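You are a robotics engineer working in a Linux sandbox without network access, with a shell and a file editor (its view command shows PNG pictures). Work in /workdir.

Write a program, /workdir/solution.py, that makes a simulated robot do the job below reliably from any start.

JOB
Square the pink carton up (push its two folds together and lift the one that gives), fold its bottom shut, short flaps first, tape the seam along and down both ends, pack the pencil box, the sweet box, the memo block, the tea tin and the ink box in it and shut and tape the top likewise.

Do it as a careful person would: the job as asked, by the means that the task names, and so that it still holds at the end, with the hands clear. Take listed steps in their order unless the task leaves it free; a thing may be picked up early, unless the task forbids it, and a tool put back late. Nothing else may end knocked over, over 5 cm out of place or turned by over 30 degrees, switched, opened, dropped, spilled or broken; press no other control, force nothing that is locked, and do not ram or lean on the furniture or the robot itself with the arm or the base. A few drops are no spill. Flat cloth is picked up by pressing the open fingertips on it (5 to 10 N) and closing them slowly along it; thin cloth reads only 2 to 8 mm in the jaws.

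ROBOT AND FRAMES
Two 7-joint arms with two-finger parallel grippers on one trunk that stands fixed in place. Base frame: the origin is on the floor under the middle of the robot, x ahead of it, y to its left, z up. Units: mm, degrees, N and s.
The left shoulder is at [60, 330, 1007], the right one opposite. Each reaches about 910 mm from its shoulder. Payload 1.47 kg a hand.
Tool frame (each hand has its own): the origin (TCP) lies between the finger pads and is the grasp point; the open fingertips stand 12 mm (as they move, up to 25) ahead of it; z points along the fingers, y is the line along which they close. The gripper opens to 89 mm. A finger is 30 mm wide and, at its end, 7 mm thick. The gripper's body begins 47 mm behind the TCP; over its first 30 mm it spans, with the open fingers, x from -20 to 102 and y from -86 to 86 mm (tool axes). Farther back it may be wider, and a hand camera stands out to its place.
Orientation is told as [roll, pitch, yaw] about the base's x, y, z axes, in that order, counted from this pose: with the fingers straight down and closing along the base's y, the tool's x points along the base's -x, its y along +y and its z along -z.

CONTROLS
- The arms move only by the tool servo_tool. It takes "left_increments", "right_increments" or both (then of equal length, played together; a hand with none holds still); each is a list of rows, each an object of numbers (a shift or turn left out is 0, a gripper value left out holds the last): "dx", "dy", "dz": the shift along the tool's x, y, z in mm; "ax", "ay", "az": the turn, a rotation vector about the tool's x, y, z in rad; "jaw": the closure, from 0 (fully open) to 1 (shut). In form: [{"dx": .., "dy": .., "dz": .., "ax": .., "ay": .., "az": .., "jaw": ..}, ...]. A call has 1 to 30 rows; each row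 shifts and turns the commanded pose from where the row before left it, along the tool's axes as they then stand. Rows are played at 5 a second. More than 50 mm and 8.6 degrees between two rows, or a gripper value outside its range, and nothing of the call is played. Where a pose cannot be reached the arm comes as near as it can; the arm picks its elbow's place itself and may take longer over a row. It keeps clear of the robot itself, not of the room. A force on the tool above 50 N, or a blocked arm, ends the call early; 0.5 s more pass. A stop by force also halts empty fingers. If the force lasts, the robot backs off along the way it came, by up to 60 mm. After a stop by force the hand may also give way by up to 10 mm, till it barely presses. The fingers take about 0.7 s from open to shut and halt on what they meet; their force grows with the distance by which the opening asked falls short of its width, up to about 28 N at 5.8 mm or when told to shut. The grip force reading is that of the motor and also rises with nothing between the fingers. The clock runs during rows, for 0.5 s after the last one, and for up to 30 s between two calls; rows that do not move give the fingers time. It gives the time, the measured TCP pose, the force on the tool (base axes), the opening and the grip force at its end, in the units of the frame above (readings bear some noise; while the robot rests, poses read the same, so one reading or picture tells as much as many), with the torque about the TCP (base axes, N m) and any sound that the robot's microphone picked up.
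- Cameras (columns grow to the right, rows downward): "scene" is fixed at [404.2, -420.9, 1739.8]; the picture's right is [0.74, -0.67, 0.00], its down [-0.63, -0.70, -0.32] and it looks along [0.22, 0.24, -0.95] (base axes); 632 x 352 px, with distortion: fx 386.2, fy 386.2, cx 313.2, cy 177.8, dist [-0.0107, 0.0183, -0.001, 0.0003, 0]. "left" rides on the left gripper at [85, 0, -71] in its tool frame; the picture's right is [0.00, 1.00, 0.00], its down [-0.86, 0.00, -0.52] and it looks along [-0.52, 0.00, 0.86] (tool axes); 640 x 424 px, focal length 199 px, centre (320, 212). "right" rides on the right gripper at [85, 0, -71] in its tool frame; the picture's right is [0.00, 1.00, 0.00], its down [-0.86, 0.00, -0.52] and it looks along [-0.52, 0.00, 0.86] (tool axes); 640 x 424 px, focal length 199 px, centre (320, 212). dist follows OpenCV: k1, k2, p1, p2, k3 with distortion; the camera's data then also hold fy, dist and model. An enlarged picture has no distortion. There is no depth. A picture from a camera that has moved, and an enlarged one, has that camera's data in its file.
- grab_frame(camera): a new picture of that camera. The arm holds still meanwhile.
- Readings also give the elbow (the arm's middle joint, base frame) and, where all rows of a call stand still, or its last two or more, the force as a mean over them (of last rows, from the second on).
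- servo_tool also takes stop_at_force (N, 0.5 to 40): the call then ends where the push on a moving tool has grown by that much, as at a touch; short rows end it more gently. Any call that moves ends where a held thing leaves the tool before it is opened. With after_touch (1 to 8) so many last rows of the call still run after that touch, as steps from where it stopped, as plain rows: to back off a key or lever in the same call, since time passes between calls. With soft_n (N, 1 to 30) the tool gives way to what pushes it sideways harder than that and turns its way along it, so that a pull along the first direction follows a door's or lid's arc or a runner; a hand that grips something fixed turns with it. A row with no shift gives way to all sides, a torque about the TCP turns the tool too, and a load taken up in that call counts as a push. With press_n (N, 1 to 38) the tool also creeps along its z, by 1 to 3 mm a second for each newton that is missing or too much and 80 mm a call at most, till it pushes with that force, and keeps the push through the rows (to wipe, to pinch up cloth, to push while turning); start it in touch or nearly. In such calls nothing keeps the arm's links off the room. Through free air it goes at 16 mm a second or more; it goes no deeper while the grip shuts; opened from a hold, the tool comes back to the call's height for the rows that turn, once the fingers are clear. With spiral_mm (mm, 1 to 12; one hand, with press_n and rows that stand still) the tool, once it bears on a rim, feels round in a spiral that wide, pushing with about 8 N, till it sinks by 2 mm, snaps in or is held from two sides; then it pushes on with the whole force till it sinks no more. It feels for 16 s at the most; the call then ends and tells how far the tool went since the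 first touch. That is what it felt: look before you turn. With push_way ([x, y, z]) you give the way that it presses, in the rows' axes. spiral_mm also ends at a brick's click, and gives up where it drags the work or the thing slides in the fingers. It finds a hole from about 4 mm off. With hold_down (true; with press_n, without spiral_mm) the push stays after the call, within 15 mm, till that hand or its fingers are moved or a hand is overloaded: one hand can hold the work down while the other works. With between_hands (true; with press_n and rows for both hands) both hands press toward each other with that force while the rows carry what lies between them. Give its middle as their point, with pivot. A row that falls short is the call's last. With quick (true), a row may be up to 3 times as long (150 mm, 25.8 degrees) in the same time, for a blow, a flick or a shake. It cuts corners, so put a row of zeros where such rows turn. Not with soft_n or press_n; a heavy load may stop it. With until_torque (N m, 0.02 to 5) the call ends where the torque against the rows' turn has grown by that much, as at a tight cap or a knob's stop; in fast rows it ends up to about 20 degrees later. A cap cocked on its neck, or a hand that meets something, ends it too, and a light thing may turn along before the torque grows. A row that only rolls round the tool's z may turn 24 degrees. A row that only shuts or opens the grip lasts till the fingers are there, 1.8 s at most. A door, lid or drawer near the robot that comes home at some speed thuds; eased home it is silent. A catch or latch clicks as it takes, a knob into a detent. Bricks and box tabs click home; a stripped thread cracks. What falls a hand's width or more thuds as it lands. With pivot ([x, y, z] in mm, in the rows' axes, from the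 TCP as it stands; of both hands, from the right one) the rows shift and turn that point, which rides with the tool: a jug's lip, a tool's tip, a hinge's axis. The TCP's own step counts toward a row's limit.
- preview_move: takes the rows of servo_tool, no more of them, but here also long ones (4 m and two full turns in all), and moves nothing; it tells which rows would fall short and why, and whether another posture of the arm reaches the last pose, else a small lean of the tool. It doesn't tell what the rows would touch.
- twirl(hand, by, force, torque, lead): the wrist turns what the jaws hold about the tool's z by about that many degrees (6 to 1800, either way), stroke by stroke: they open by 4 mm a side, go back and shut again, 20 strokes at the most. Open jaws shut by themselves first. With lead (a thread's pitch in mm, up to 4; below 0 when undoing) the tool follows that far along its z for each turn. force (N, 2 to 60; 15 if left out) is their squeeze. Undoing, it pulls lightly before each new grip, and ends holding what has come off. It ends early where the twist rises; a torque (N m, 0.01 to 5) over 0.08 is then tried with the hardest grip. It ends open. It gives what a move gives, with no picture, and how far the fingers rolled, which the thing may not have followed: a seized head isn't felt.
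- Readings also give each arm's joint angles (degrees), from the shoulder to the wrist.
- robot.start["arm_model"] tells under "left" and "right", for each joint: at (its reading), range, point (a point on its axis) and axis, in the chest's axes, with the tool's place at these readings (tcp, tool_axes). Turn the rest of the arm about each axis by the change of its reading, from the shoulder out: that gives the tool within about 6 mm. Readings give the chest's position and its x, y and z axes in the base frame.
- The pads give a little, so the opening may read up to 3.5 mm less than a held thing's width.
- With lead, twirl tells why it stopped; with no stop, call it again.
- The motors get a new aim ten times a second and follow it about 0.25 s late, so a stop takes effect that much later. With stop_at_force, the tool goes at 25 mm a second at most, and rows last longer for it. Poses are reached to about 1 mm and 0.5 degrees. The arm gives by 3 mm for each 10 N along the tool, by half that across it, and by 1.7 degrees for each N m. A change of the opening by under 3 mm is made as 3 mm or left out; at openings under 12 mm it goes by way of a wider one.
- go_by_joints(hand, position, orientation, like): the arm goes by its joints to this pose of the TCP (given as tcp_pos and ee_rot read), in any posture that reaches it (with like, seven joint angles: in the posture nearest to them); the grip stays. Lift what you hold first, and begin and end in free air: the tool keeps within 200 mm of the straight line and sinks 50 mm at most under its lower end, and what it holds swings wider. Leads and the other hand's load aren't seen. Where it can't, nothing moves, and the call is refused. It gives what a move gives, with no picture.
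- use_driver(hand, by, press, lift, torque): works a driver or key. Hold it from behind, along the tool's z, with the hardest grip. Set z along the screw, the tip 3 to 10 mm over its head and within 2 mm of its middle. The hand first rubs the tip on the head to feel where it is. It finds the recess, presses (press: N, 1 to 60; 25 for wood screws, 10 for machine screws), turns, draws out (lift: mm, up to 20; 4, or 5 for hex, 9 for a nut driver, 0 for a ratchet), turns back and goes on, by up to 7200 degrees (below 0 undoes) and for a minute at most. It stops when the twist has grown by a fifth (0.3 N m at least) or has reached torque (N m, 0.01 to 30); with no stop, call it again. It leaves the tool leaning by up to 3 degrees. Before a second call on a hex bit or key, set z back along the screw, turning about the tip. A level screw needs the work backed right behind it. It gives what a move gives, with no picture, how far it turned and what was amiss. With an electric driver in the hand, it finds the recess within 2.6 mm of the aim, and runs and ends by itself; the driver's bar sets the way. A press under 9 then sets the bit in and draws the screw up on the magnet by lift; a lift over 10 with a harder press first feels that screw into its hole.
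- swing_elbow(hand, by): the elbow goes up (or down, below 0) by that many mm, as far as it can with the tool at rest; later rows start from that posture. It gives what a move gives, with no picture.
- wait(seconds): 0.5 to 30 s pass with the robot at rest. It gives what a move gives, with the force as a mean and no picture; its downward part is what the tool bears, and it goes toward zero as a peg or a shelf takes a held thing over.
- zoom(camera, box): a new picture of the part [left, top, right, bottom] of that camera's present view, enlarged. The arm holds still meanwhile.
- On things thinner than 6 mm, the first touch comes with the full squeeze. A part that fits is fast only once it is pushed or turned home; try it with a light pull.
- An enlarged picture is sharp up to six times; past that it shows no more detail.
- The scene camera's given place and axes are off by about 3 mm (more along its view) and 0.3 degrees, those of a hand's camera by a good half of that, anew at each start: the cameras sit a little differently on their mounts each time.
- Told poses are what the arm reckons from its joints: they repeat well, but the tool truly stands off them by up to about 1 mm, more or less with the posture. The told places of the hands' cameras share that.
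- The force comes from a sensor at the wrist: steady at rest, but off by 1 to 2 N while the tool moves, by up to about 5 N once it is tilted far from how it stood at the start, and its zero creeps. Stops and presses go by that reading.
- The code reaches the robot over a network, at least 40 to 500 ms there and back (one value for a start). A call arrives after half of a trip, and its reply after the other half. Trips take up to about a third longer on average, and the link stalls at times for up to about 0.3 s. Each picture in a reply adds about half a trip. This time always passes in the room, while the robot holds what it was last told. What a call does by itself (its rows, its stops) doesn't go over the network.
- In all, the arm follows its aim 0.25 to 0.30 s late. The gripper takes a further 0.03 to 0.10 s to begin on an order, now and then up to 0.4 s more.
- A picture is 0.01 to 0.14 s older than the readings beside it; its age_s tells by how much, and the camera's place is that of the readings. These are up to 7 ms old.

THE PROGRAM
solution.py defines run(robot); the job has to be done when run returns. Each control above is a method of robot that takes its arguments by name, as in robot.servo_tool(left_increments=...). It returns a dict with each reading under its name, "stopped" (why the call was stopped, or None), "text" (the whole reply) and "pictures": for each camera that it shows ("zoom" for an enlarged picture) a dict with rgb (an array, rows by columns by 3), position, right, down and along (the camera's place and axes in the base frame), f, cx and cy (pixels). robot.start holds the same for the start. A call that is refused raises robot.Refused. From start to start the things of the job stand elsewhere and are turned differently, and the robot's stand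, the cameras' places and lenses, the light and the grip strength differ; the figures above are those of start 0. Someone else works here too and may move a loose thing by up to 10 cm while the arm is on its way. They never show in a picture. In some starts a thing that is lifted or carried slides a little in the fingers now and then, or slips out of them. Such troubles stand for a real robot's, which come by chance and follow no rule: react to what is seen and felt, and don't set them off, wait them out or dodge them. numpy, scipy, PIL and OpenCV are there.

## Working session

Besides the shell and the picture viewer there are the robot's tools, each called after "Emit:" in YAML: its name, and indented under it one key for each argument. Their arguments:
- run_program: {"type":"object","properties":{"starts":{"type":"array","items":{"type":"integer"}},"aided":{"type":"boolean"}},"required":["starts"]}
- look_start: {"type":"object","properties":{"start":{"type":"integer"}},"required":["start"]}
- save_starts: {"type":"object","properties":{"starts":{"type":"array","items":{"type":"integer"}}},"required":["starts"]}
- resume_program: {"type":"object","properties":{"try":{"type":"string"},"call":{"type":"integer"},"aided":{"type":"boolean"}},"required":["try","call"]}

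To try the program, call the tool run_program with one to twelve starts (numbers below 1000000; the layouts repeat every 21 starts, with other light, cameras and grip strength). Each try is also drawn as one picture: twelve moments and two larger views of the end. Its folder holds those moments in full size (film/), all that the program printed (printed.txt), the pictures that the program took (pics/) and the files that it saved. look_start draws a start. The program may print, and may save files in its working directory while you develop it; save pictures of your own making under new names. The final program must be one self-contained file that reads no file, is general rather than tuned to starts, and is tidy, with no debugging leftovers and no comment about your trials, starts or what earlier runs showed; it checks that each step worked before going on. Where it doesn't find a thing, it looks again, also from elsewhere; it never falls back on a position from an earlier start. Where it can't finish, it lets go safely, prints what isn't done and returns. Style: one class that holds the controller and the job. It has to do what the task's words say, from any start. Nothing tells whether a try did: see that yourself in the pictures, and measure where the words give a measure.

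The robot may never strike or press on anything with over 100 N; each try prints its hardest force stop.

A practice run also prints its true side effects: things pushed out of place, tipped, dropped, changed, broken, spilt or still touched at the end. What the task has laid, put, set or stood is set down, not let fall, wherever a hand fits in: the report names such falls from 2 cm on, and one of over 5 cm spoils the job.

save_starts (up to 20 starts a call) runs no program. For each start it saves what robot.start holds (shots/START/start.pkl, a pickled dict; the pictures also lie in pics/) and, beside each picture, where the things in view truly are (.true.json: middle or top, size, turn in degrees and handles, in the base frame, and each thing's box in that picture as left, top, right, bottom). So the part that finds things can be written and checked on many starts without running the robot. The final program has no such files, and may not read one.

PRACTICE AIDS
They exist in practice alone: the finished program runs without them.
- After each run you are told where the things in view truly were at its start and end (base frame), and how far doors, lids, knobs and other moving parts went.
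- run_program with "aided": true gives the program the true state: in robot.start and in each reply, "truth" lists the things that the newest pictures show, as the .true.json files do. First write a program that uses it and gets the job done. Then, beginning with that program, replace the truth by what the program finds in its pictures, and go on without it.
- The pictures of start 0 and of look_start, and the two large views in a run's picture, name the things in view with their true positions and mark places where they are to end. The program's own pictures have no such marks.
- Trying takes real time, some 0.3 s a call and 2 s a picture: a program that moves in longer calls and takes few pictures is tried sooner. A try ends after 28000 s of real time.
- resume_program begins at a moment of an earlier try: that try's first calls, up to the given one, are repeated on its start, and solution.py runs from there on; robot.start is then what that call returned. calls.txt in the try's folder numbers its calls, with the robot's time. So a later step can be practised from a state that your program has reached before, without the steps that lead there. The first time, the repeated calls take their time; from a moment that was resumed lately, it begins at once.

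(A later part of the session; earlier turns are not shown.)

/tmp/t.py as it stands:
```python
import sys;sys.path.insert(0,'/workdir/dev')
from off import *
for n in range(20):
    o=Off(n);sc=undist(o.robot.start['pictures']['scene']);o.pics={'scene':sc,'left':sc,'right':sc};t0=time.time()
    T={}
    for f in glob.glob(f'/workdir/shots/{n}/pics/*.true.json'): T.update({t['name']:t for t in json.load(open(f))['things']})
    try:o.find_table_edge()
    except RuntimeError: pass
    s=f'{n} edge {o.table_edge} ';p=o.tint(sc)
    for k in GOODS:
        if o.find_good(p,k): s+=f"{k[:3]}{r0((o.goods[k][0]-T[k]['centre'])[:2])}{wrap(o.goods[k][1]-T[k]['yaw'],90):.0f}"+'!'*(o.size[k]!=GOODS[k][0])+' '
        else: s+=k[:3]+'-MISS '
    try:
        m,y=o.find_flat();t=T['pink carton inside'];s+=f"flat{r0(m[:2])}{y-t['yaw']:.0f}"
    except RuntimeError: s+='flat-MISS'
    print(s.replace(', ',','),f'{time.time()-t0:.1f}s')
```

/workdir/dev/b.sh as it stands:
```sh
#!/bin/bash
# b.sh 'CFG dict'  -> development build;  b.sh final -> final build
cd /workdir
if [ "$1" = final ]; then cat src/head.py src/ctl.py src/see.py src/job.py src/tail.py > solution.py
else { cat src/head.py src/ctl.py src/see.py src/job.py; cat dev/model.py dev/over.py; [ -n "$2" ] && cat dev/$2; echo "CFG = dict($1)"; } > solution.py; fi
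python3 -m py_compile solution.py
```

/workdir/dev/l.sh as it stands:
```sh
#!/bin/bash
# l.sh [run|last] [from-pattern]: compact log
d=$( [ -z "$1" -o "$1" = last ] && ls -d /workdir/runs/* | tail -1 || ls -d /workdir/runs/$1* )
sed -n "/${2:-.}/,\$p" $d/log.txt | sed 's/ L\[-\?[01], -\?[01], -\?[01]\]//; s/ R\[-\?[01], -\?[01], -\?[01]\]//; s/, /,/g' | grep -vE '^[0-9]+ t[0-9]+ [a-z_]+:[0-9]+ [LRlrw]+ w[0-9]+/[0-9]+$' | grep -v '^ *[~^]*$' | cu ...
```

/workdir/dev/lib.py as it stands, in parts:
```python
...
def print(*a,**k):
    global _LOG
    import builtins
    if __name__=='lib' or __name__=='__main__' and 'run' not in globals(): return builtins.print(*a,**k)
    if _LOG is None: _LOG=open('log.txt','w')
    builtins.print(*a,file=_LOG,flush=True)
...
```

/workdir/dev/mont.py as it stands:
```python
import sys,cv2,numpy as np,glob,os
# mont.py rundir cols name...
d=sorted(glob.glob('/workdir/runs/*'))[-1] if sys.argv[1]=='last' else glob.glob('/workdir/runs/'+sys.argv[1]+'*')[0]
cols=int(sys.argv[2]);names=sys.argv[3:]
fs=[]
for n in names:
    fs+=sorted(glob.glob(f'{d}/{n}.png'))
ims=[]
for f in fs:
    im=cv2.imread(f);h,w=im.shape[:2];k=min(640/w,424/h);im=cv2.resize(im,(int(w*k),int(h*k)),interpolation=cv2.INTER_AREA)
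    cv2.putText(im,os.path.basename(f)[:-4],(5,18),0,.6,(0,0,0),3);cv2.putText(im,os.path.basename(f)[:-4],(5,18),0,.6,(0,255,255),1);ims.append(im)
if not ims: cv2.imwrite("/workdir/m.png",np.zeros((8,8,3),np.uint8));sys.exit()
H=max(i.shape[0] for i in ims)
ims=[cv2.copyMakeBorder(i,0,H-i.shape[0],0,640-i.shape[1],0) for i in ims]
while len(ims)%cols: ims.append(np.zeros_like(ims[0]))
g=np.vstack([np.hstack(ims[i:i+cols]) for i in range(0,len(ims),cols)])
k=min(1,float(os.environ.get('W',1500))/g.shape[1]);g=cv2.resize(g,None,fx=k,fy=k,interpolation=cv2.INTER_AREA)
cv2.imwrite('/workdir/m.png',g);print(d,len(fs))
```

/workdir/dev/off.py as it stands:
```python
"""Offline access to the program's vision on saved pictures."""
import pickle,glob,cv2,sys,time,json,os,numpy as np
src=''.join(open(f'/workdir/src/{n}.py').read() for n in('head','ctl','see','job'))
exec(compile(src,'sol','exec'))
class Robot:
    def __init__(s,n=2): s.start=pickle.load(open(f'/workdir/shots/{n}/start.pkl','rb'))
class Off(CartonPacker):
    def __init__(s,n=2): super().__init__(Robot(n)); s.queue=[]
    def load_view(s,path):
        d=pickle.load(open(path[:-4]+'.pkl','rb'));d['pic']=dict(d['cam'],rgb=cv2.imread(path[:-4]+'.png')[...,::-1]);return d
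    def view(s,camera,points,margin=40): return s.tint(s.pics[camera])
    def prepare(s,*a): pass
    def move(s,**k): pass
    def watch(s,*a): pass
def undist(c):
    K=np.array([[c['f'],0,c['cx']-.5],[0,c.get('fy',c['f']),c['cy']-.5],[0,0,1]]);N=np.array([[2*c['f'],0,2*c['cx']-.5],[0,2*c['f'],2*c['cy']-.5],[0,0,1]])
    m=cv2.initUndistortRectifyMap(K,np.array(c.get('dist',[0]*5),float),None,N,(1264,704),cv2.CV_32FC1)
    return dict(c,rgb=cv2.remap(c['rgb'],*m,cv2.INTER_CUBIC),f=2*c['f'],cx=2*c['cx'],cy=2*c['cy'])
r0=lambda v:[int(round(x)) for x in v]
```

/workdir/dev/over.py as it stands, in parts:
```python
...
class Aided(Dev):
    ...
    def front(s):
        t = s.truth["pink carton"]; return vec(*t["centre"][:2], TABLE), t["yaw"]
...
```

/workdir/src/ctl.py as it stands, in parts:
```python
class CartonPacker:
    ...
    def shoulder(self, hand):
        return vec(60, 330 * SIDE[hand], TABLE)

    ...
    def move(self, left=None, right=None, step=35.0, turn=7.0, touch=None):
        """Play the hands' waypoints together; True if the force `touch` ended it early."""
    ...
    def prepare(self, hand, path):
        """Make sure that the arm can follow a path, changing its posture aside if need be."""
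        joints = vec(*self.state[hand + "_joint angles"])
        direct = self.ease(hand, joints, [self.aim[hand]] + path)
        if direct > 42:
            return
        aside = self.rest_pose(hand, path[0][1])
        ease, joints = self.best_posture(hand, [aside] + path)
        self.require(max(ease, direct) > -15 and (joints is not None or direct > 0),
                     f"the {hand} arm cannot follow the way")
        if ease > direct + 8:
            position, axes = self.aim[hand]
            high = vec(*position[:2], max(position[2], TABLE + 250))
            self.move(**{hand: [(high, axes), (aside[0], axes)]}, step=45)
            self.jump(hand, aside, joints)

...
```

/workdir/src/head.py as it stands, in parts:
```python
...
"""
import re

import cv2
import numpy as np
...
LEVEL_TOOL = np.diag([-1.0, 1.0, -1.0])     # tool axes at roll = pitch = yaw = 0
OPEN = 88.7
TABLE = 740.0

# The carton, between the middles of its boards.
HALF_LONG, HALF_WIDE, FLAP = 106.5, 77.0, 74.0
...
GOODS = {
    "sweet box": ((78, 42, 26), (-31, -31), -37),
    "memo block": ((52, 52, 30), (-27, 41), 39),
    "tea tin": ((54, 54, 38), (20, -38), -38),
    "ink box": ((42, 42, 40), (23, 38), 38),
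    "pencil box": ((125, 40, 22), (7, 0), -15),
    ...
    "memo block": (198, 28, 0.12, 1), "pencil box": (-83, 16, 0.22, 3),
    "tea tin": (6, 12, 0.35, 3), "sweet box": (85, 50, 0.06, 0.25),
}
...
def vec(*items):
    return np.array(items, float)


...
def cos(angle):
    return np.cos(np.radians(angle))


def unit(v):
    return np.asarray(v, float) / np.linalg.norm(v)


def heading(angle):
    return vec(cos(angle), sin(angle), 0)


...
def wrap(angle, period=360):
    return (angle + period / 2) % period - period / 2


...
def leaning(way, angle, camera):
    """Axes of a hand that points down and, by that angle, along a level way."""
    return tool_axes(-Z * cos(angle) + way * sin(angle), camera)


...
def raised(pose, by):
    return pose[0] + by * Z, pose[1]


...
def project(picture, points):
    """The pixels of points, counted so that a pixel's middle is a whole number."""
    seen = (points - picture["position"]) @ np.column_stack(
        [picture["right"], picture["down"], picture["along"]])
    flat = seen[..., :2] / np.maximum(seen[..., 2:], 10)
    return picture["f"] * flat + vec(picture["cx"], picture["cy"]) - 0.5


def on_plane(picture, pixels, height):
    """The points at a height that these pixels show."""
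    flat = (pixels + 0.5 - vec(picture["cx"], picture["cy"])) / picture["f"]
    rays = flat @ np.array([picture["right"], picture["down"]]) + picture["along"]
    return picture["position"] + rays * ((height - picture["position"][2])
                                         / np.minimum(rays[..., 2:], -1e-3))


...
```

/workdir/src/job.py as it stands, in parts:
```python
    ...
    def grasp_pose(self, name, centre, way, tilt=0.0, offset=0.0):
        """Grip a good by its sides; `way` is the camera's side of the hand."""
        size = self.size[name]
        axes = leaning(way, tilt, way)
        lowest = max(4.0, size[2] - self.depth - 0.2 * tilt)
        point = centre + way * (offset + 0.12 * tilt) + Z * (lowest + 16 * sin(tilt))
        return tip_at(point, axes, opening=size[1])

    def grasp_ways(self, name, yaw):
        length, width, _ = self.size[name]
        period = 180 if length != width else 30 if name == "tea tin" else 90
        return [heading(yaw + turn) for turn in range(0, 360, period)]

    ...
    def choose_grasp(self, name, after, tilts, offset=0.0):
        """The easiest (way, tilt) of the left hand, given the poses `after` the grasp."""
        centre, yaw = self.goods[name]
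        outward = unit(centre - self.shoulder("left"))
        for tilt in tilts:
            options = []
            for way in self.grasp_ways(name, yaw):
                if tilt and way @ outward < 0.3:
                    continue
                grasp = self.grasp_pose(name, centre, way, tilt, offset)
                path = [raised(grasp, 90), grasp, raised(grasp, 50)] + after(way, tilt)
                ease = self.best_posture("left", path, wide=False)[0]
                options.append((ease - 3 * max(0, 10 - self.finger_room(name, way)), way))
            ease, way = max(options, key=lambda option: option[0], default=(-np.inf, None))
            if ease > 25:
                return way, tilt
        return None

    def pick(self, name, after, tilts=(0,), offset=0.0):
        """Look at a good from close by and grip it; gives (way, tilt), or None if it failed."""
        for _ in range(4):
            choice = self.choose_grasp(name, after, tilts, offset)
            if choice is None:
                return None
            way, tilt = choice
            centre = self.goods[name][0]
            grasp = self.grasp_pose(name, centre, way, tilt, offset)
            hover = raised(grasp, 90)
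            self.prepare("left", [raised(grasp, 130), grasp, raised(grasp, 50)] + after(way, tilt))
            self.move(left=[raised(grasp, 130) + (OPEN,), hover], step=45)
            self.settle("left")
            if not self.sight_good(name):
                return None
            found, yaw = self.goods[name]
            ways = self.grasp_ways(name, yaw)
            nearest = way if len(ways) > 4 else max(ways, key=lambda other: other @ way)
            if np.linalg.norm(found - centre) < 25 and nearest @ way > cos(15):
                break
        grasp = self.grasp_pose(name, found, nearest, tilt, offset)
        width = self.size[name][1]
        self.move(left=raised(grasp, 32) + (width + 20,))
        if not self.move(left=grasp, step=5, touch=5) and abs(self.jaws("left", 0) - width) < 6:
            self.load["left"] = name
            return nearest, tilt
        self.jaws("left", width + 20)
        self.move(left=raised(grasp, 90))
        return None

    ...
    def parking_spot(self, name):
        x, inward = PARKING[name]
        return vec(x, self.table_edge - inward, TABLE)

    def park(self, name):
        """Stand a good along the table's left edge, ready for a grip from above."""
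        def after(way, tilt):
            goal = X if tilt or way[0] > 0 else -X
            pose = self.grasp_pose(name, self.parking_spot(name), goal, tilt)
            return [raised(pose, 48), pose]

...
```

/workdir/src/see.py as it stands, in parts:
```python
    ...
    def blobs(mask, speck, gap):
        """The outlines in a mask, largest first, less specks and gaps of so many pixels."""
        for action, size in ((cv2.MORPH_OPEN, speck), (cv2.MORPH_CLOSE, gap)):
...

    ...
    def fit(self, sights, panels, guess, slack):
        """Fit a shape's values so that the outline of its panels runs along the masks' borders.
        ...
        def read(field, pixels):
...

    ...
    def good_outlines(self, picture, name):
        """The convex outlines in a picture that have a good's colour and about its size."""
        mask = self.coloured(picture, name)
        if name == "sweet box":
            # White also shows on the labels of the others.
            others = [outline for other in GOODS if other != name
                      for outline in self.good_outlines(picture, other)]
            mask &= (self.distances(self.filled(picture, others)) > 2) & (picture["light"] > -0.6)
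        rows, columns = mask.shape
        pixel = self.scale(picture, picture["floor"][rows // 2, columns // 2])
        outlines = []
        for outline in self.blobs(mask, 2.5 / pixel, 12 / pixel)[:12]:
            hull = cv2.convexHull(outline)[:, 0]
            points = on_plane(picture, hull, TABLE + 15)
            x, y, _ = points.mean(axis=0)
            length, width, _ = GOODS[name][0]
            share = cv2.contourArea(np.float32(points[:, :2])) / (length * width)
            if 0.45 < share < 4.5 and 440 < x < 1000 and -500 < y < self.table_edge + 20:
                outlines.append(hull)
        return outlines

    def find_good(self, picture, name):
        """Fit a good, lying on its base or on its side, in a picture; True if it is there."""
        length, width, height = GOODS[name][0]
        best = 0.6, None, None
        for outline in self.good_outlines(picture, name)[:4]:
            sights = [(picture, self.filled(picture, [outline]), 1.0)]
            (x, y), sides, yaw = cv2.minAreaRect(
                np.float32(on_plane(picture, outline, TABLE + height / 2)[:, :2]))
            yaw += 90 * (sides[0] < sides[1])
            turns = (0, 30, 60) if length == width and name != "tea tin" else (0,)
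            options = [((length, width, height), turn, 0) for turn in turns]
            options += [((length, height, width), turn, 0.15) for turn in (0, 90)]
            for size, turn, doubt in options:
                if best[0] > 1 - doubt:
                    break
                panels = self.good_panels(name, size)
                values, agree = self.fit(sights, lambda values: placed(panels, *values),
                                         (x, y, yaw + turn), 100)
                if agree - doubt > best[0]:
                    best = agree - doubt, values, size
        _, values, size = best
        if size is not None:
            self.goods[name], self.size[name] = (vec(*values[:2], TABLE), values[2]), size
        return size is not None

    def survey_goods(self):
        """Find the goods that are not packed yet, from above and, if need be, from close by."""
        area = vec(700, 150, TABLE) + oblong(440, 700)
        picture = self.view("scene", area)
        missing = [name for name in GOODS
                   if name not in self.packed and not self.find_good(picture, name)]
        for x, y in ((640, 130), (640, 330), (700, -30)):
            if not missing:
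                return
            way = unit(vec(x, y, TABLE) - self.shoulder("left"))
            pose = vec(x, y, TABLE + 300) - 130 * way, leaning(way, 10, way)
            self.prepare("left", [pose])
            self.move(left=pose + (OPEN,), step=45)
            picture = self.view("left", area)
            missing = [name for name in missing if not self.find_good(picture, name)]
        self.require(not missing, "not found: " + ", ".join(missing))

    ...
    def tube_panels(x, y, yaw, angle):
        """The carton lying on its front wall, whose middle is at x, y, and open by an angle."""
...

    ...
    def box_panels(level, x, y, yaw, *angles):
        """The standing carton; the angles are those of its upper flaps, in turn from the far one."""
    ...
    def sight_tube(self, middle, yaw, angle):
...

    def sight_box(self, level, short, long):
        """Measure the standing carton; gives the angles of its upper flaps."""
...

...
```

```bash
cd /workdir; dev/l.sh | grep -v "push_folds\|overbend\|set_down.*STOP"
```

```text
== STAGE 0 move the goods aside after call 2  centre [608,-48,740] yaw -90
  > v005_survey_goods_l edge 496.0 swe[531,186]8 e[2,-12]-1 mem[824,79]-78 e[1,-12]-1 tea[704,294]-9 e[2,-12]4 ink[801,277]-114 e[2,-13]-2 pen[842,185]14 e[-3,2]0
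  > v006_sight_good_l swe[531,186]8 e[-9,1]-0
15 t28 pick:752 L L[-1,0,4] w41/89
  > v007_sight_good_l tea[704,294]-9 e[-3,0]35
29 t57 prepare:380 L w74/89 | left hand out of reach,approached as far as the arm can: row 2 (row 2: the arm is stretched; short by 38.0 mm
,in park
    choice = self.pick(name,after,tilts=(0,15,28,42))
  File "solution.py",line 739,in pick
    self.prepare("left",[raised(grasp,130),grasp,raised(grasp,50)] + after(way,tilt))
  File "solution.py",line 380,in prepare
    self.move(**{hand: [(high,axes),(aside[0],axes)]},step=45)
  File "solution.py",line 300,in move
    stop = self.play({hand: rows[hand][:30] for hand in rows},touch)
  File "solution.py",line 338,in play
    self.require(stop or short < 25,f"the {hand} hand cannot reach its aim")
  File "solution.py",line 206,in require
    raise RuntimeError(trouble)
RuntimeError: the left hand cannot reach its aim
  > 08fail front[630,-36,742] yaw-84 tilt0 in[586,-41,818] tube2 B[l0 f0 b0] T[l0 f0 b0] 
```

```bash
cd /workdir; python3 dev/mont.py last 3 'v00*'
```

```text
/workdir/runs/034_start2 7
```

View /workdir/m.png

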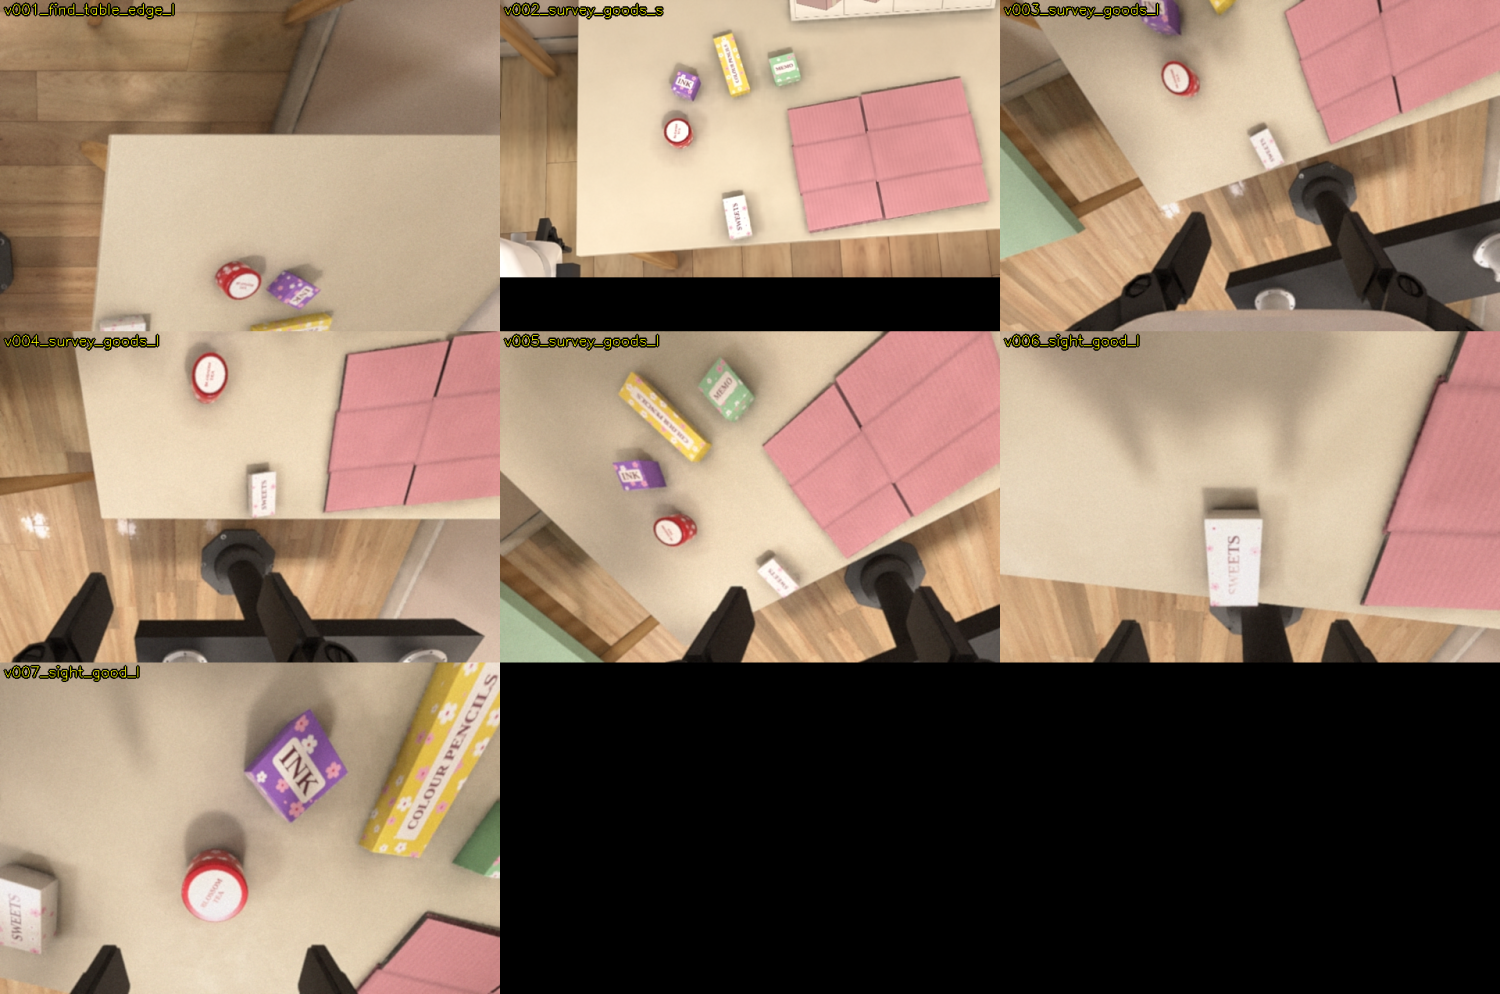

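```bash
cd /workdir; python3 - <<'E'
p='src/see.py'; s=open(p).read()
a=s.index('        outlines = []\n        for outline in self.blobs(mask, 2.5'); b=s.index('    def find_good(')
s=s[:a]+'''        length, width, _ = GOODS[name][0]
        patches = []
        for outline in self.blobs(mask, 2.0 / pixel, 5 / pixel)[:25]:
            hull = cv2.convexHull(outline)[:, 0]
            points = on_plane(picture, hull, TABLE + 15)
            middle = (points.min(axis=0) + points.max(axis=0)) / 2
            if 470 < middle[0] < 1000 and -500 < middle[1] < self.table_edge + 15:
                patches.append((cv2.contourArea(np.float32(points[:, :2])), middle, hull))
        patches.sort(key=lambda patch: -patch[0])
        outlines = []
        while patches:
            # A label may cut the colour into pieces.
            area, middle, _ = patches[0]
            near = [patch[0] >= 0.1 * area and np.linalg.norm(patch[1] - middle) < 0.8 * length
                    for patch in patches]
            hull = cv2.convexHull(np.vstack([patch[2] for patch in compress(patches, near)]))[:, 0]
            patches = [patch for patch, taken in zip(patches, near) if not taken]
            area = cv2.contourArea(np.float32(on_plane(picture, hull, TABLE + 15)[:, :2]))
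            if 0.45 < area / (length * width) < 4.5:
                outlines.append(hull)
        return outlines

'''+s[b:]
s=s.replace("vec(x, y, TABLE + 300) - 130 * way, leaning(way, 10, way)","vec(x, y, TABLE + 300) - 180 * way, leaning(way, 35, way)")
s=s.replace("((640, 130), (640, 330), (700, -30))","((700, 120), (680, 330), (720, -40))")
open(p,'w').write(s)
p='src/head.py'; s=open(p).read()
s=s.replace("import re\n","import re\nfrom itertools import compress\n").replace('"tea tin": (6, 12, 0.35, 3)','"tea tin": (6, 12, 0.27, 3)')
s=s.replace("OPEN = 88.7\n","OPEN = 88.7\nHAND_CAMERA = np.array([85.0, 0.0, -71.0])\n")
open(p,'w').write(s)
p='src/ctl.py'; s=open(p).read()
s=s.replace('''            high = vec(*position[:2], max(position[2], TABLE + 250))
''','''            out = position - vec(*self.shoulder(hand)[:2], position[2])
            high = (position - unit(out) * max(0, np.linalg.norm(out) - 620)
                    + Z * max(0, TABLE + 250 - position[2]))
''')
open(p,'w').write(s)
p='src/job.py'; s=open(p).read()
s=s.replace('''    def grasp_ways(self''','''    def pick_path(self, name, way, tilt, offset):
        """From a look straight down on a good, by way of its grasp, to the lift."""
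        centre = self.goods[name][0]
        position, axes = grasp = self.grasp_pose(name, centre, way, tilt, offset)
        beyond = (position + axes @ HAND_CAMERA - centre) @ way - 15
        return [(position + 120 * Z - beyond * way, axes), raised(grasp, 50), grasp,
                raised(grasp, 50)]

    def grasp_ways(self''')
s=s.replace('''                grasp = self.grasp_pose(name, centre, way, tilt, offset)
                path = [raised(grasp, 90), grasp, raised(grasp, 50)] + after(way, tilt)
''','''                path = self.pick_path(name, way, tilt, offset) + after(way, tilt)
''')
s=s.replace('''            grasp = self.grasp_pose(name, centre, way, tilt, offset)
            hover = raised(grasp, 90)
            self.prepare("left", [raised(grasp, 130), grasp, raised(grasp, 50)] + after(way, tilt))
            self.move(left=[raised(grasp, 130) + (OPEN,), hover], step=45)
''','''            path = self.pick_path(name, way, tilt, offset)
            self.prepare("left", path + after(way, tilt))
            self.move(left=path[0] + (OPEN,), step=45)
''')
s=s.replace('''        self.move(left=raised(grasp, 32) + (width + 20,))''','''        self.move(left=[raised(grasp, 60) + (width + 20,), raised(grasp, self.depth + 10)])''')
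s=s.replace('''        def after(way, tilt):
            goal = X if tilt or way[0] > 0 else -X
            pose = self.grasp_pose(name, self.parking_spot(name), goal, tilt)
''','''        def after(_, tilt):
            pose = self.grasp_pose(name, self.parking_spot(name), X, tilt)
''')
open(p,'w').write(s)
E
python3 /tmp/t.py | grep -c MISS; python3 /tmp/t.py | grep "MISS\|!"; dev/b.sh ''
```

```text
5
2 edge 486.0 swe[2,-11]-1 mem[1,-12]-2 tea-MISS ink[1,-13]0 pen[1,-12]1 flat[634,-51]1 1.2s
9 edge 398.0 swe[2,0]-1 mem[-9,-2]1! tea-MISS ink[0,-1]-3 pen[2,-4]-0 flat[627,-200]-1 0.8s
10 edge 456.0 swe[7,7]-1 mem[5,6]3 tea-MISS ink[5,6]-1 pen[6,8]-1 flat[646,-132]-0 1.0s
15 edge 250.0 swe[-2,-2]-1 mem[-3,-2]2 tea-MISS ink[-3,-1]-4 pen[-5,-1]-0 flat[561,-298]-0 0.9s
18 edge 340.0 swe[0,-6]2 mem[-3,-6]0 tea-MISS ink[-2,-6]-1 pen[-4,-5]1 flat[660,-250]1 1.2s
```

Emit:
run_program:
  starts: [2]
  aided: true

```text
start 2: the program ran to its end; ended at 466 s after 174 calls; force stops 0; side effects: none; picture: runs/035_start2/film.png
truly, at the start (base frame, mm): pink carton middle [630.0, -36.0, 742.0], turned -84.0 degrees; pencil box middle [842.0, 185.0, 751.0], turned 14.0 degrees; pink carton inside top [586.0, -41.0, 818.0], turned -84.0 degrees; sweet box middle [531.0, 186.0, 753.0], turned 8.0 degrees; memo block middle [824.0, 79.0, 755.0], turned -78.0 degrees; tea tin middle [704.0, 294.0, 759.0], turned -9.0 degrees; ink box middle [801.0, 277.0, 760.0], turned -114.0 degrees; pink carton back bottom flap middle [558.0, -195.0, 751.0], turned to 0.0 degrees (shut 90.0, open 0.0); pink carton front bottom flap middle [542.0, -46.0, 742.0], turned to 0.0 degrees (shut 90.0, open 0.0); pink carton left bottom flap middle [543.0, -16.0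, 748.0], turned to 0.0 degrees (shut 90.0, open 0.0); pink carton back wall middle [647.0, -185.0, 751.0], turned to 178.0 degrees (shut 90.0, open 0.0); pink carton left wall middle [627.0, -6.0, 748.0], turned to 2.0 degrees (shut 90.0, open 0.0); pink carton back top flap middle [735.0, -176.0, 751.0], turned to 0.0 degrees (shut 90.0, open 0.0); pink carton left top flap middle [711.0, 3.0, 748.0], turned to 0.0 degrees (shut 90.0, open 0.0); pink carton front top flap middle [719.0, -27.0, 742.0], turned to 0.0 degrees (shut 90.0, open 0.0)
truly, at the end (base frame, mm): pink carton middle [595.0, -118.0, 866.0], turned -16.0 degrees; pencil box middle [736.0, 372.0, 751.0], turned 0.0 degrees; pink carton inside top [616.0, -44.0, 911.0], turned -16.0 degrees; sweet box middle [610.0, 451.0, 753.0], turned 0.0 degrees; memo block middle [690.0, 449.0, 755.0], turned -90.0 degrees; tea tin middle [758.0, 450.0, 759.0], turned -29.0 degrees; ink box middle [535.0, 451.0, 760.0], turned -90.0 degrees; pink carton back bottom flap middle [626.0, -7.0, 917.0], turned to 90.3 degrees (shut 90.0, open 0.0); pink carton back wall middle [637.0, 30.0, 866.0], turned to 89.9 degrees (shut 90.0, open 0.0); pink carton left bottom flap middle [550.0, -26.0, 913.0], turned to 90.0 degrees (shut 90.0, open 0.0); pink carton front bottom flap middle [606.0, -82.0, 917.0], turned to 90.3 degrees (shut 90.0, open 0.0); pink carton right bottom flap middle [682.0, -63.0, 913.0], turned to 90.0 degrees (shut 90.0, open 0.0); pink carton left wall middle [513.0, -15.0, 866.0], turned to 90.1 degrees (shut 90.0, open 0.0); pink carton back top flap middle [636.0, 29.0, 778.0], turned to 1.1 degrees (shut 90.0, open 0.0); pink carton right wall middle [719.0, -73.0, 866.0], turned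 to 90.1 degrees (shut 90.0, open 0.0); pink carton front top flap middle [595.0, -118.0, 778.0], turned to -0.1 degrees (shut 90.0, open 0.0)
truly, parts that move: pink carton back bottom flap turns from 90 (shut) to 0 (open) degrees: 0 at the start, 0 to 90.3 on the way, 90.3 at the end; pink carton front bottom flap turns from 90 (shut) to 0 (open) degrees: 0 at the start, -0.1 to 90.3 on the way, 90.3 at the end; pink carton left bottom flap turns from 90 (shut) to 0 (open) degrees: 0 at the start, 0 to 143.3 on the way, 90 at the end; pink carton back wall turns from 90 (shut) to 0 (open) degrees: 178 at the start, 45 to 178 on the way, 89.9 at the end; pink carton left wall turns from 90 (shut) to 0 (open) degrees: 2 at the start, 2 to 135 on the way, 90.1 at the end; pink carton back top flap turns from 90 (shut) to 0 (open) degrees: 0 at the start, 0 to 1.1 on the way, 1.1 at the end; pink carton left top flap turns from 90 (shut) to 0 (open) degrees: 0 at the start, 0 to 0 on the way, 0 at the end; pink carton front top flap turns from 90 (shut) to 0 (open) degrees: 0 at the start, -0.2 to 0.5 on the way, -0.1 at the end
FAILED RuntimeError('the left hand cannot reach its aim')
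```

```bash
cd /workdir; dev/l.sh | grep -v "push_folds\|overbend\|set_down.*STOP"
```

```text
== STAGE 0 move the goods aside after call 2  centre [608,-48,740] yaw -90
  > v002_survey_goods_s edge 496.0 swe[531,186]8 e[2,-12]-1 mem[824,79]-78 e[1,-12]-1 tea[704,294]-9 e[2,-12]25 ink[801,277]-114 e[2,-13]-2 pen[842,185]14 e[2,-12]1
  > v003_sight_good_l swe[531,186]8 e[-4,2]-0
  > v004_sight_good_l tea[704,294]-9 e[-2,1]33
  > v005_sight_good_l pen[842,185]14 e[-1,2]0
  > v006_sight_good_l ink[801,277]-114 e[-1,2]0
  > v007_sight_good_l mem[824,79]-78 e[-1,3]-0
== STAGE 1 square the carton up after call 51  centre [608,-48,740] yaw -90
  > v008_find_flat_s [630,-36] -84.0 e[4,-15]0.6
  > v011_sight_tube_r [630,-36] -84.0 tube 2.0 e[-1,-4]0.5 2.7 q0.70
  > v014_sight_tube_r [631,-37] -84.0 tube 28.4 e[-1,-6]1.0 3.9 q0.72
  > v017_sight_tube_r [632,-37] -84.0 tube 91.7 e[-2,-2]0.9 -3.1 q0.61
== STAGE 2 stand it bottom up after call 85  centre [632,-35,740] yaw -84
91 t245 roll_over:1008 LR L[-2,12,1] R[1,-10,1] w54/54
92 t252 roll_over:1011 LR L[0,11,0] R[-1,-11,-1] w54/54
93 t253 roll_over:1011 LR L[-1,12,1] R[0,-12,1] w54/54
== STAGE 3 fold the bottom shut after call 95  centre [608,-48,740] yaw -90
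  > v020_sight_box_r [609,-49] -91.0 tube91 B[l0 r0 f0 b0] T[l0 r-0 f0 b0]  e[-1,-8]0.9 [3,3,-15,1] q0.60
101 t272 fold_short_flaps:1060 LR L[0,-2,4] R[0,2,4] w18/18
102 t280 fold_short_flaps:1062 w L[0,-2,3] R[0,1,3] w18/18
  > v023_sight_box_r [609,-47] -90.0 tube89 B[l86 r87 f0 b0] T[l0 r-0 f0 b0]  e[-3,-9]-0.4 [90,1,90,3] q0.71
114 t306 watch:870 LR w89/89 | left hand out of reach,approached as far as the arm can: row 14 (row 14: the arm is stretched; short by 9.0 m
  > v026_sight_box_r [610,-49] -15.0 tube87 B[l86 r87 f-0 b0] T[l0 r-0 f0 b0]  e[1,-10]-1.7 [90,1,90,7] q0.64
119 t316 fold_long_flaps:1076 LR L[1,1,6] R[-1,-2,9] w44/44
120 t320 fold_long_flaps:1078 w L[1,1,5] R[-1,-2,9] w44/44
== STAGE 4 tape the bottom after call 121  centre [610,-49,740] yaw -15
122 t326 watch:870 LR w89/88 | left hand out of reach,approached as far as the arm can: row 4 (row 4: the arm is stretched; short by 15.0 mm
  > v029_sight_box_r [612,-43] -15.0 tube88 B[l89 r89 f52 b52] T[l0 r-0 f0 b1]  e[1,-10]-1.3 [90,49,90,55] q0.66
  > v030_find_gun_s [597.0,-488.0,769.0] 5.0
  > v031_sight_gun_r [597.0,-488.0,769.0] 5.0
133 t343 take_gun:1153 R R[-1,0,-4] w89/22
134 t350 tape:1178 R R[0,0,-4] w89/22
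135 t352 tape:1180 R R[0,0,-2] w89/22 STOP row 10 (right hand): 
136 t354 tape:1183 R R[0,0,-4] w89/22
137 t357 prepare:384 L R[0,0,-4] w89/22
138 t360 prepare:385 l R[-1,0,-4] w89/22
139 t365 tape:1199 L R[-1,0,-4] w80/22
140 t368 tape:1200 L L[-2,0,18] R[-1,0,-4] w64/22
141 t371 tape:1203 R L[-3,1,18] R[-1,0,-4] w64/22
142 t373 tape:1204 R L[-3,1,18] R[4,-1,-4] w64/22
143 t377 tape:1205 R L[-2,1,18] R[2,-1,-1] w64/22 | heard: rip,rip
144 t383 tape:1206 R L[-2,1,18] R[0,0,4] w64/22 | heard: rip,rip
145 t385 tape:1208 L w62/22 STOP row 3 (left hand): the held thing left the tool; the commanded pose is
146 t388 tape:1208 LR R[-1,0,3] w62/22
147 t391 tape:1209 L L[-3,1,18] R[0,0,3] w63/22
148 t394 tape:1211 R L[-1,0,18] R[0,0,4] w63/22 | heard: rip,rip
149 t398 tape:1211 R L[-1,0,18] R[0,0,4] w63/22 | heard: rip,rip,rip
150 t402 tape:1211 R L[-1,0,18] R[0,0,3] w63/22 | heard: rip,rip
151 t405 tape:1211 R L[-1,0,18] R[-1,0,4] w63/22 | heard: rip,rip
152 t409 tape:1212 R L[-2,0,18] R[-4,1,-3] w63/22
153 t412 tape:1214 R L[-1,0,18] R[-4,1,-3] w63/22
154 t415 tape:1215 R L[-1,0,18] R[-8,2,0] w64/22 | heard: snap
155 t417 tape:1216 R L[-1,0,18] R[-1,0,-4] w64/22
156 t422 tape:1217 R L[-2,0,18] R[0,0,-4] w64/22
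157 t423 tape:1219 L R[-1,0,-4] w62/22 STOP row 4 (left hand): the held thing left the tool; the commanded pose is
158 t426 tape:1219 LR R[0,0,-4] w62/22
159 t433 return_gun:1157 R R[-1,0,-4] w62/22
160 t436 return_gun:1158 R R[-2,0,0] w62/22
== STAGE 5 turn it upright after call 163  centre [612,-43,740] yaw -15
164 t450 watch:870 LR w89/89 | left hand out of reach,approached as far as the arm can: row 25 (row 25: joint 1 at its end (1 is at the shou
  > v034_sight_box_r [616,-44] -16.0 tube90 B[l90 r90 f90 b90] T[l0 r-0 f-0 b1]  e[-2,-7]1.3 [90,90,90,90] q0.61
170 t464 roll_over:1005 LR w53/54 | left hand out of reach,approached as far as the arm can: row 14 (row 14: joint 1 at its end (1 is at the shou
,-45),176)
  File "solution.py",line 1005,in roll_over
    self.move(**{hand: [pose(hand,0,110,TABLE + 280) + (53,),
                        pose(hand,0,75,start[2] + 40),pose(hand,0,35,start[2])]
                 for hand in SIDE})
  File "solution.py",line 302,in move
    stop = self.play({hand: rows[hand][:30] for hand in rows},touch)
  File "solution.py",line 340,in play
    self.require(stop or short < 25,f"the {hand} hand cannot reach its aim")
  File "solution.py",line 208,in require
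    raise RuntimeError(trouble)
RuntimeError: the left hand cannot reach its aim
  > 35fail front[595,-118,866] yaw-16 tilt90 in[616,-44,911] tube90 B[l90 r90 f90 b90] T[l0 r-0 f-0 b1] 
```

```bash
cd /workdir; grep -n "^16[4-9]\|^170\|^114\|^122" runs/035_start2/log.txt | cut -c1-260; cat > dev/vb.py <<'E'
# vb.py run first-tag-number : redo a carton fit offline and draw it
import sys;sys.path.insert(0,'/workdir/dev')
from off import *
def redo(d,k,o=None,draw=False):
    o=o or Off();fs=[glob.glob(f'{d}/v{k+i:03d}_*.png')[0] for i in range(3)];D=[o.load_view(f) for f in fs]
    o.pics={{'s':'scene','l':'left','r':'right'}[f[-5]]:x['pic'] for f,x in zip(fs,D)};x=D[0];a=x['args'];T=D[2]['truth']
    o.centre,o.yaw,o.table_edge=x['centre'],x['yaw'],x['edge'];t=T['pink carton'];front=vec(*t['centre'][:2],TABLE)
    rec={};fit=o.fit
    def spy(sights,panels,guess,slack):
        r=fit(sights,panels,guess,slack);rec.update(s=sights,p=panels(r[0]),q=r[1],v=r[0]);return r
    o.fit=spy;t0=time.time()
    try:
        if 'tube' in fs[0]: o.sight_tube(a['middle'],a['yaw'],a['angle'])
        else: o.sight_box(a['level'],a['short'],a['long'])
        ok=''
    except RuntimeError: ok='FAIL'
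    del o.fit;v=rec['v']
    if 'tube' in fs[0]: err=v-vec(*front[:2],t['yaw'],T['pink carton left wall']['now'])
    else:
        yaw=x['yaw']+wrap(t['yaw']-x['yaw'],180);n=heading(yaw+90);sk=T['pink carton left wall']['now']
        c=front+HALF_WIDE*n*np.sign(n@(x['centre']-front))+heading(t['yaw'])*75*cos(sk)
        end='bottom' if a['level']>100 else 'top'
        err=np.r_[v[:3]-vec(*c[:2],yaw),v[3:],[T.get(f'pink carton {w} {end} flap',{'now':-99})['now'] for w in('front','back')]]
    ims=[]
    if draw:
        for p,m,_ in rec['s']:
            im=p['rgb'][...,::-1].copy();cv2.drawContours(im,cv2.findContours(m,cv2.RETR_LIST,cv2.CHAIN_APPROX_NONE)[0],-1,(0,255,0),1)
            for q in project(p,rec['p']): cv2.polylines(im,[np.int32(q*8)],True,(255,0,0),1,cv2.LINE_AA,3)
            kk=min(500/im.shape[1],380/im.shape[0]);im=cv2.resize(im,None,fx=kk,fy=kk,interpolation=cv2.INTER_AREA);ims.append(cv2.copyMakeBorder(im,0,380-im.shape[0],0,500-im.shape[1],0))
    return err,rec['q'],ok,ims,time.time()-t0,os.path.basename(fs[0])[:-6]
def firsts(d): return [int(os.path.basename(f)[1:4]) for f in sorted(glob.glob(d+'/v*_sight_[tb][uo][bx]*_s.png'))]
if __name__=='__main__':
    d=glob.glob('/workdir/runs/'+sys.argv[1]+'*')[0];rows=[];want=[int(a) for a in sys.argv[2:]]
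    for k in firsts(d):
        if want and k not in want and os.environ.get('ONLY'): continue
        err,q,ok,ims,dt,name=redo(d,k,draw=k in want);print(name,np.round(err[:3],1),r0(err[3:]),f'q{q:.2f}',ok,f'{dt:.1f}s')
        if ims: rows.append(np.hstack(ims))
    if rows: cv2.imwrite('/workdir/m.png',np.vstack(rows))
E
python3 dev/vb.py 035 15 18 27
```

```text
107:114 t306 watch:870 LR L[0, 0, 0] R[0, 0, 0] w89/89 | left hand out of reach, approached as far as the arm can: row 14 (row 14: the arm is stretched; short by 9.0 m
114:122 t326 watch:870 LR L[0, 0, 0] R[0, 1, 1] w89/88 | left hand out of reach, approached as far as the arm can: row 4 (row 4: the arm is stretched; short by 15.0 mm
155:164 t450 watch:870 LR L[0, 0, 0] R[0, 0, 0] w89/89 | left hand out of reach, approached as far as the arm can: row 25 (row 25: joint 1 at its end (1 is at the shou
157:168 t455 prepare:384 R L[0, 0, 0] R[0, 0, 0] w89/89
158:169 t459 prepare:385 r L[0, 0, 0] R[0, 0, 0] w89/89
159:170 t464 roll_over:1005 LR L[-1, 0, 1] R[-1, 0, 0] w53/54 | left hand out of reach, approached as far as the arm can: row 14 (row 14: joint 1 at its end (1 is at the shou
v009_sight_tube [-0.7 -3.9  0.5] [3] q0.70  0.2s
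v012_sight_tube [-0.6 -5.7  1. ] [4] q0.72  0.1s
v015_sight_tube [-2.2 -2.1  0.9] [-3] q0.61  0.1s
v018_sight_box [-0.5 -8.7  0.9] [3, 3, -15, 1, 0, 0] q0.60  0.3s
v021_sight_box [-3.  -8.4 -0.4] [90, 1, 90, 3, 0, 0] q0.71  0.1s
v024_sight_box [-2.2 -8.9 -1.7] [90, 1, 90, 7, 0, 0] q0.64  0.3s
v027_sight_box [-2.1 -9.  -1.3] [90, 49, 90, 55, 52, 52] q0.66  0.2s
v032_sight_box [-2.3 -6.9  1.3] [90, 90, 90, 90, 90, 90] q0.61  0.1s
```

View /workdir/m.png

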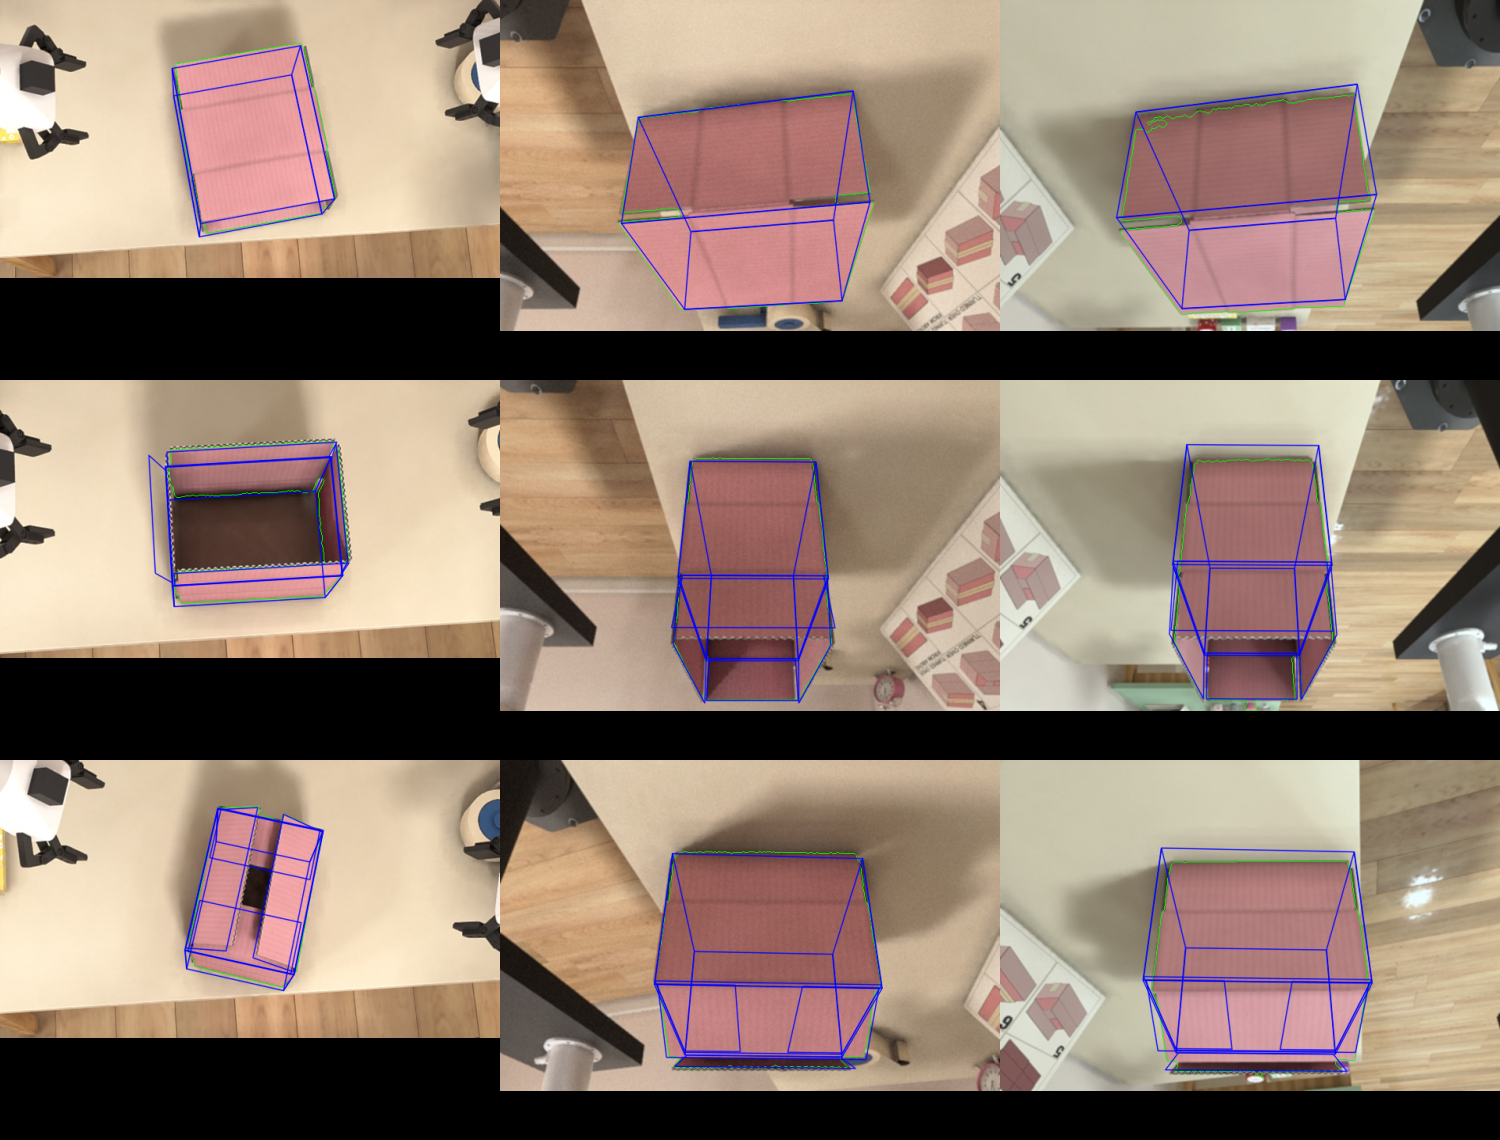

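```bash
cd /workdir; cat > /tmp/t2.py <<'E'
import sys;sys.path.insert(0,'/workdir/dev')
from off import *
d='/workdir/runs/035_start2';o=Off();rows=[]
for k in (9,18,32):
    ims=[]
    for i in (1,2):
        f=glob.glob(f'{d}/v{k+i:03d}_*.png')[0];x=o.load_view(f);T=x['truth'];t=T['pink carton'];p=x['pic'];a=x['args']
        if 'tube' in f: P=o.tube_panels(*t['centre'][:2],t['yaw'],T['pink carton left wall']['now'])
        else:
            c=(vec(*T['pink carton left wall']['centre'])+T['pink carton right wall']['centre'])/2;print(c,t['centre'],t['yaw'],T['pink carton back wall']['centre'])
            P=o.box_panels(126,*c[:2],t['yaw'],*[a['short'],a['long']]*2)
        im=cv2.resize(p['rgb'][...,::-1],None,fx=2,fy=2,interpolation=cv2.INTER_CUBIC);q=project(p,P)*2+.5
        for qq in q: cv2.polylines(im,[np.int32(qq*8)],True,(255,0,0),1,cv2.LINE_AA,3)
        lo=np.maximum(q.min((0,1))-25,0).astype(int);hi=(q.max((0,1))+25).astype(int);im=im[lo[1]:hi[1],lo[0]:hi[0]]
        kk=min(500/im.shape[1],600/im.shape[0]);im=cv2.resize(im,None,fx=kk,fy=kk,interpolation=cv2.INTER_AREA);ims.append(cv2.copyMakeBorder(im,0,600-im.shape[0],0,500-im.shape[1],0))
    rows.append(np.vstack(ims))
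cv2.imwrite('/workdir/m.png',np.hstack(rows))
E
python3 /tmp/t2.py
```

```text
[609. -48. 866.] [532.0, -48.0, 866.0] -91.0 [686.0, -48.0, 866.0]
[609. -48. 866.] [532.0, -48.0, 866.0] -91.0 [686.0, -48.0, 866.0]
[616. -44. 866.] [595.0, -118.0, 866.0] -16.0 [637.0, 30.0, 866.0]
[616. -44. 866.] [595.0, -118.0, 866.0] -16.0 [637.0, 30.0, 866.0]
```

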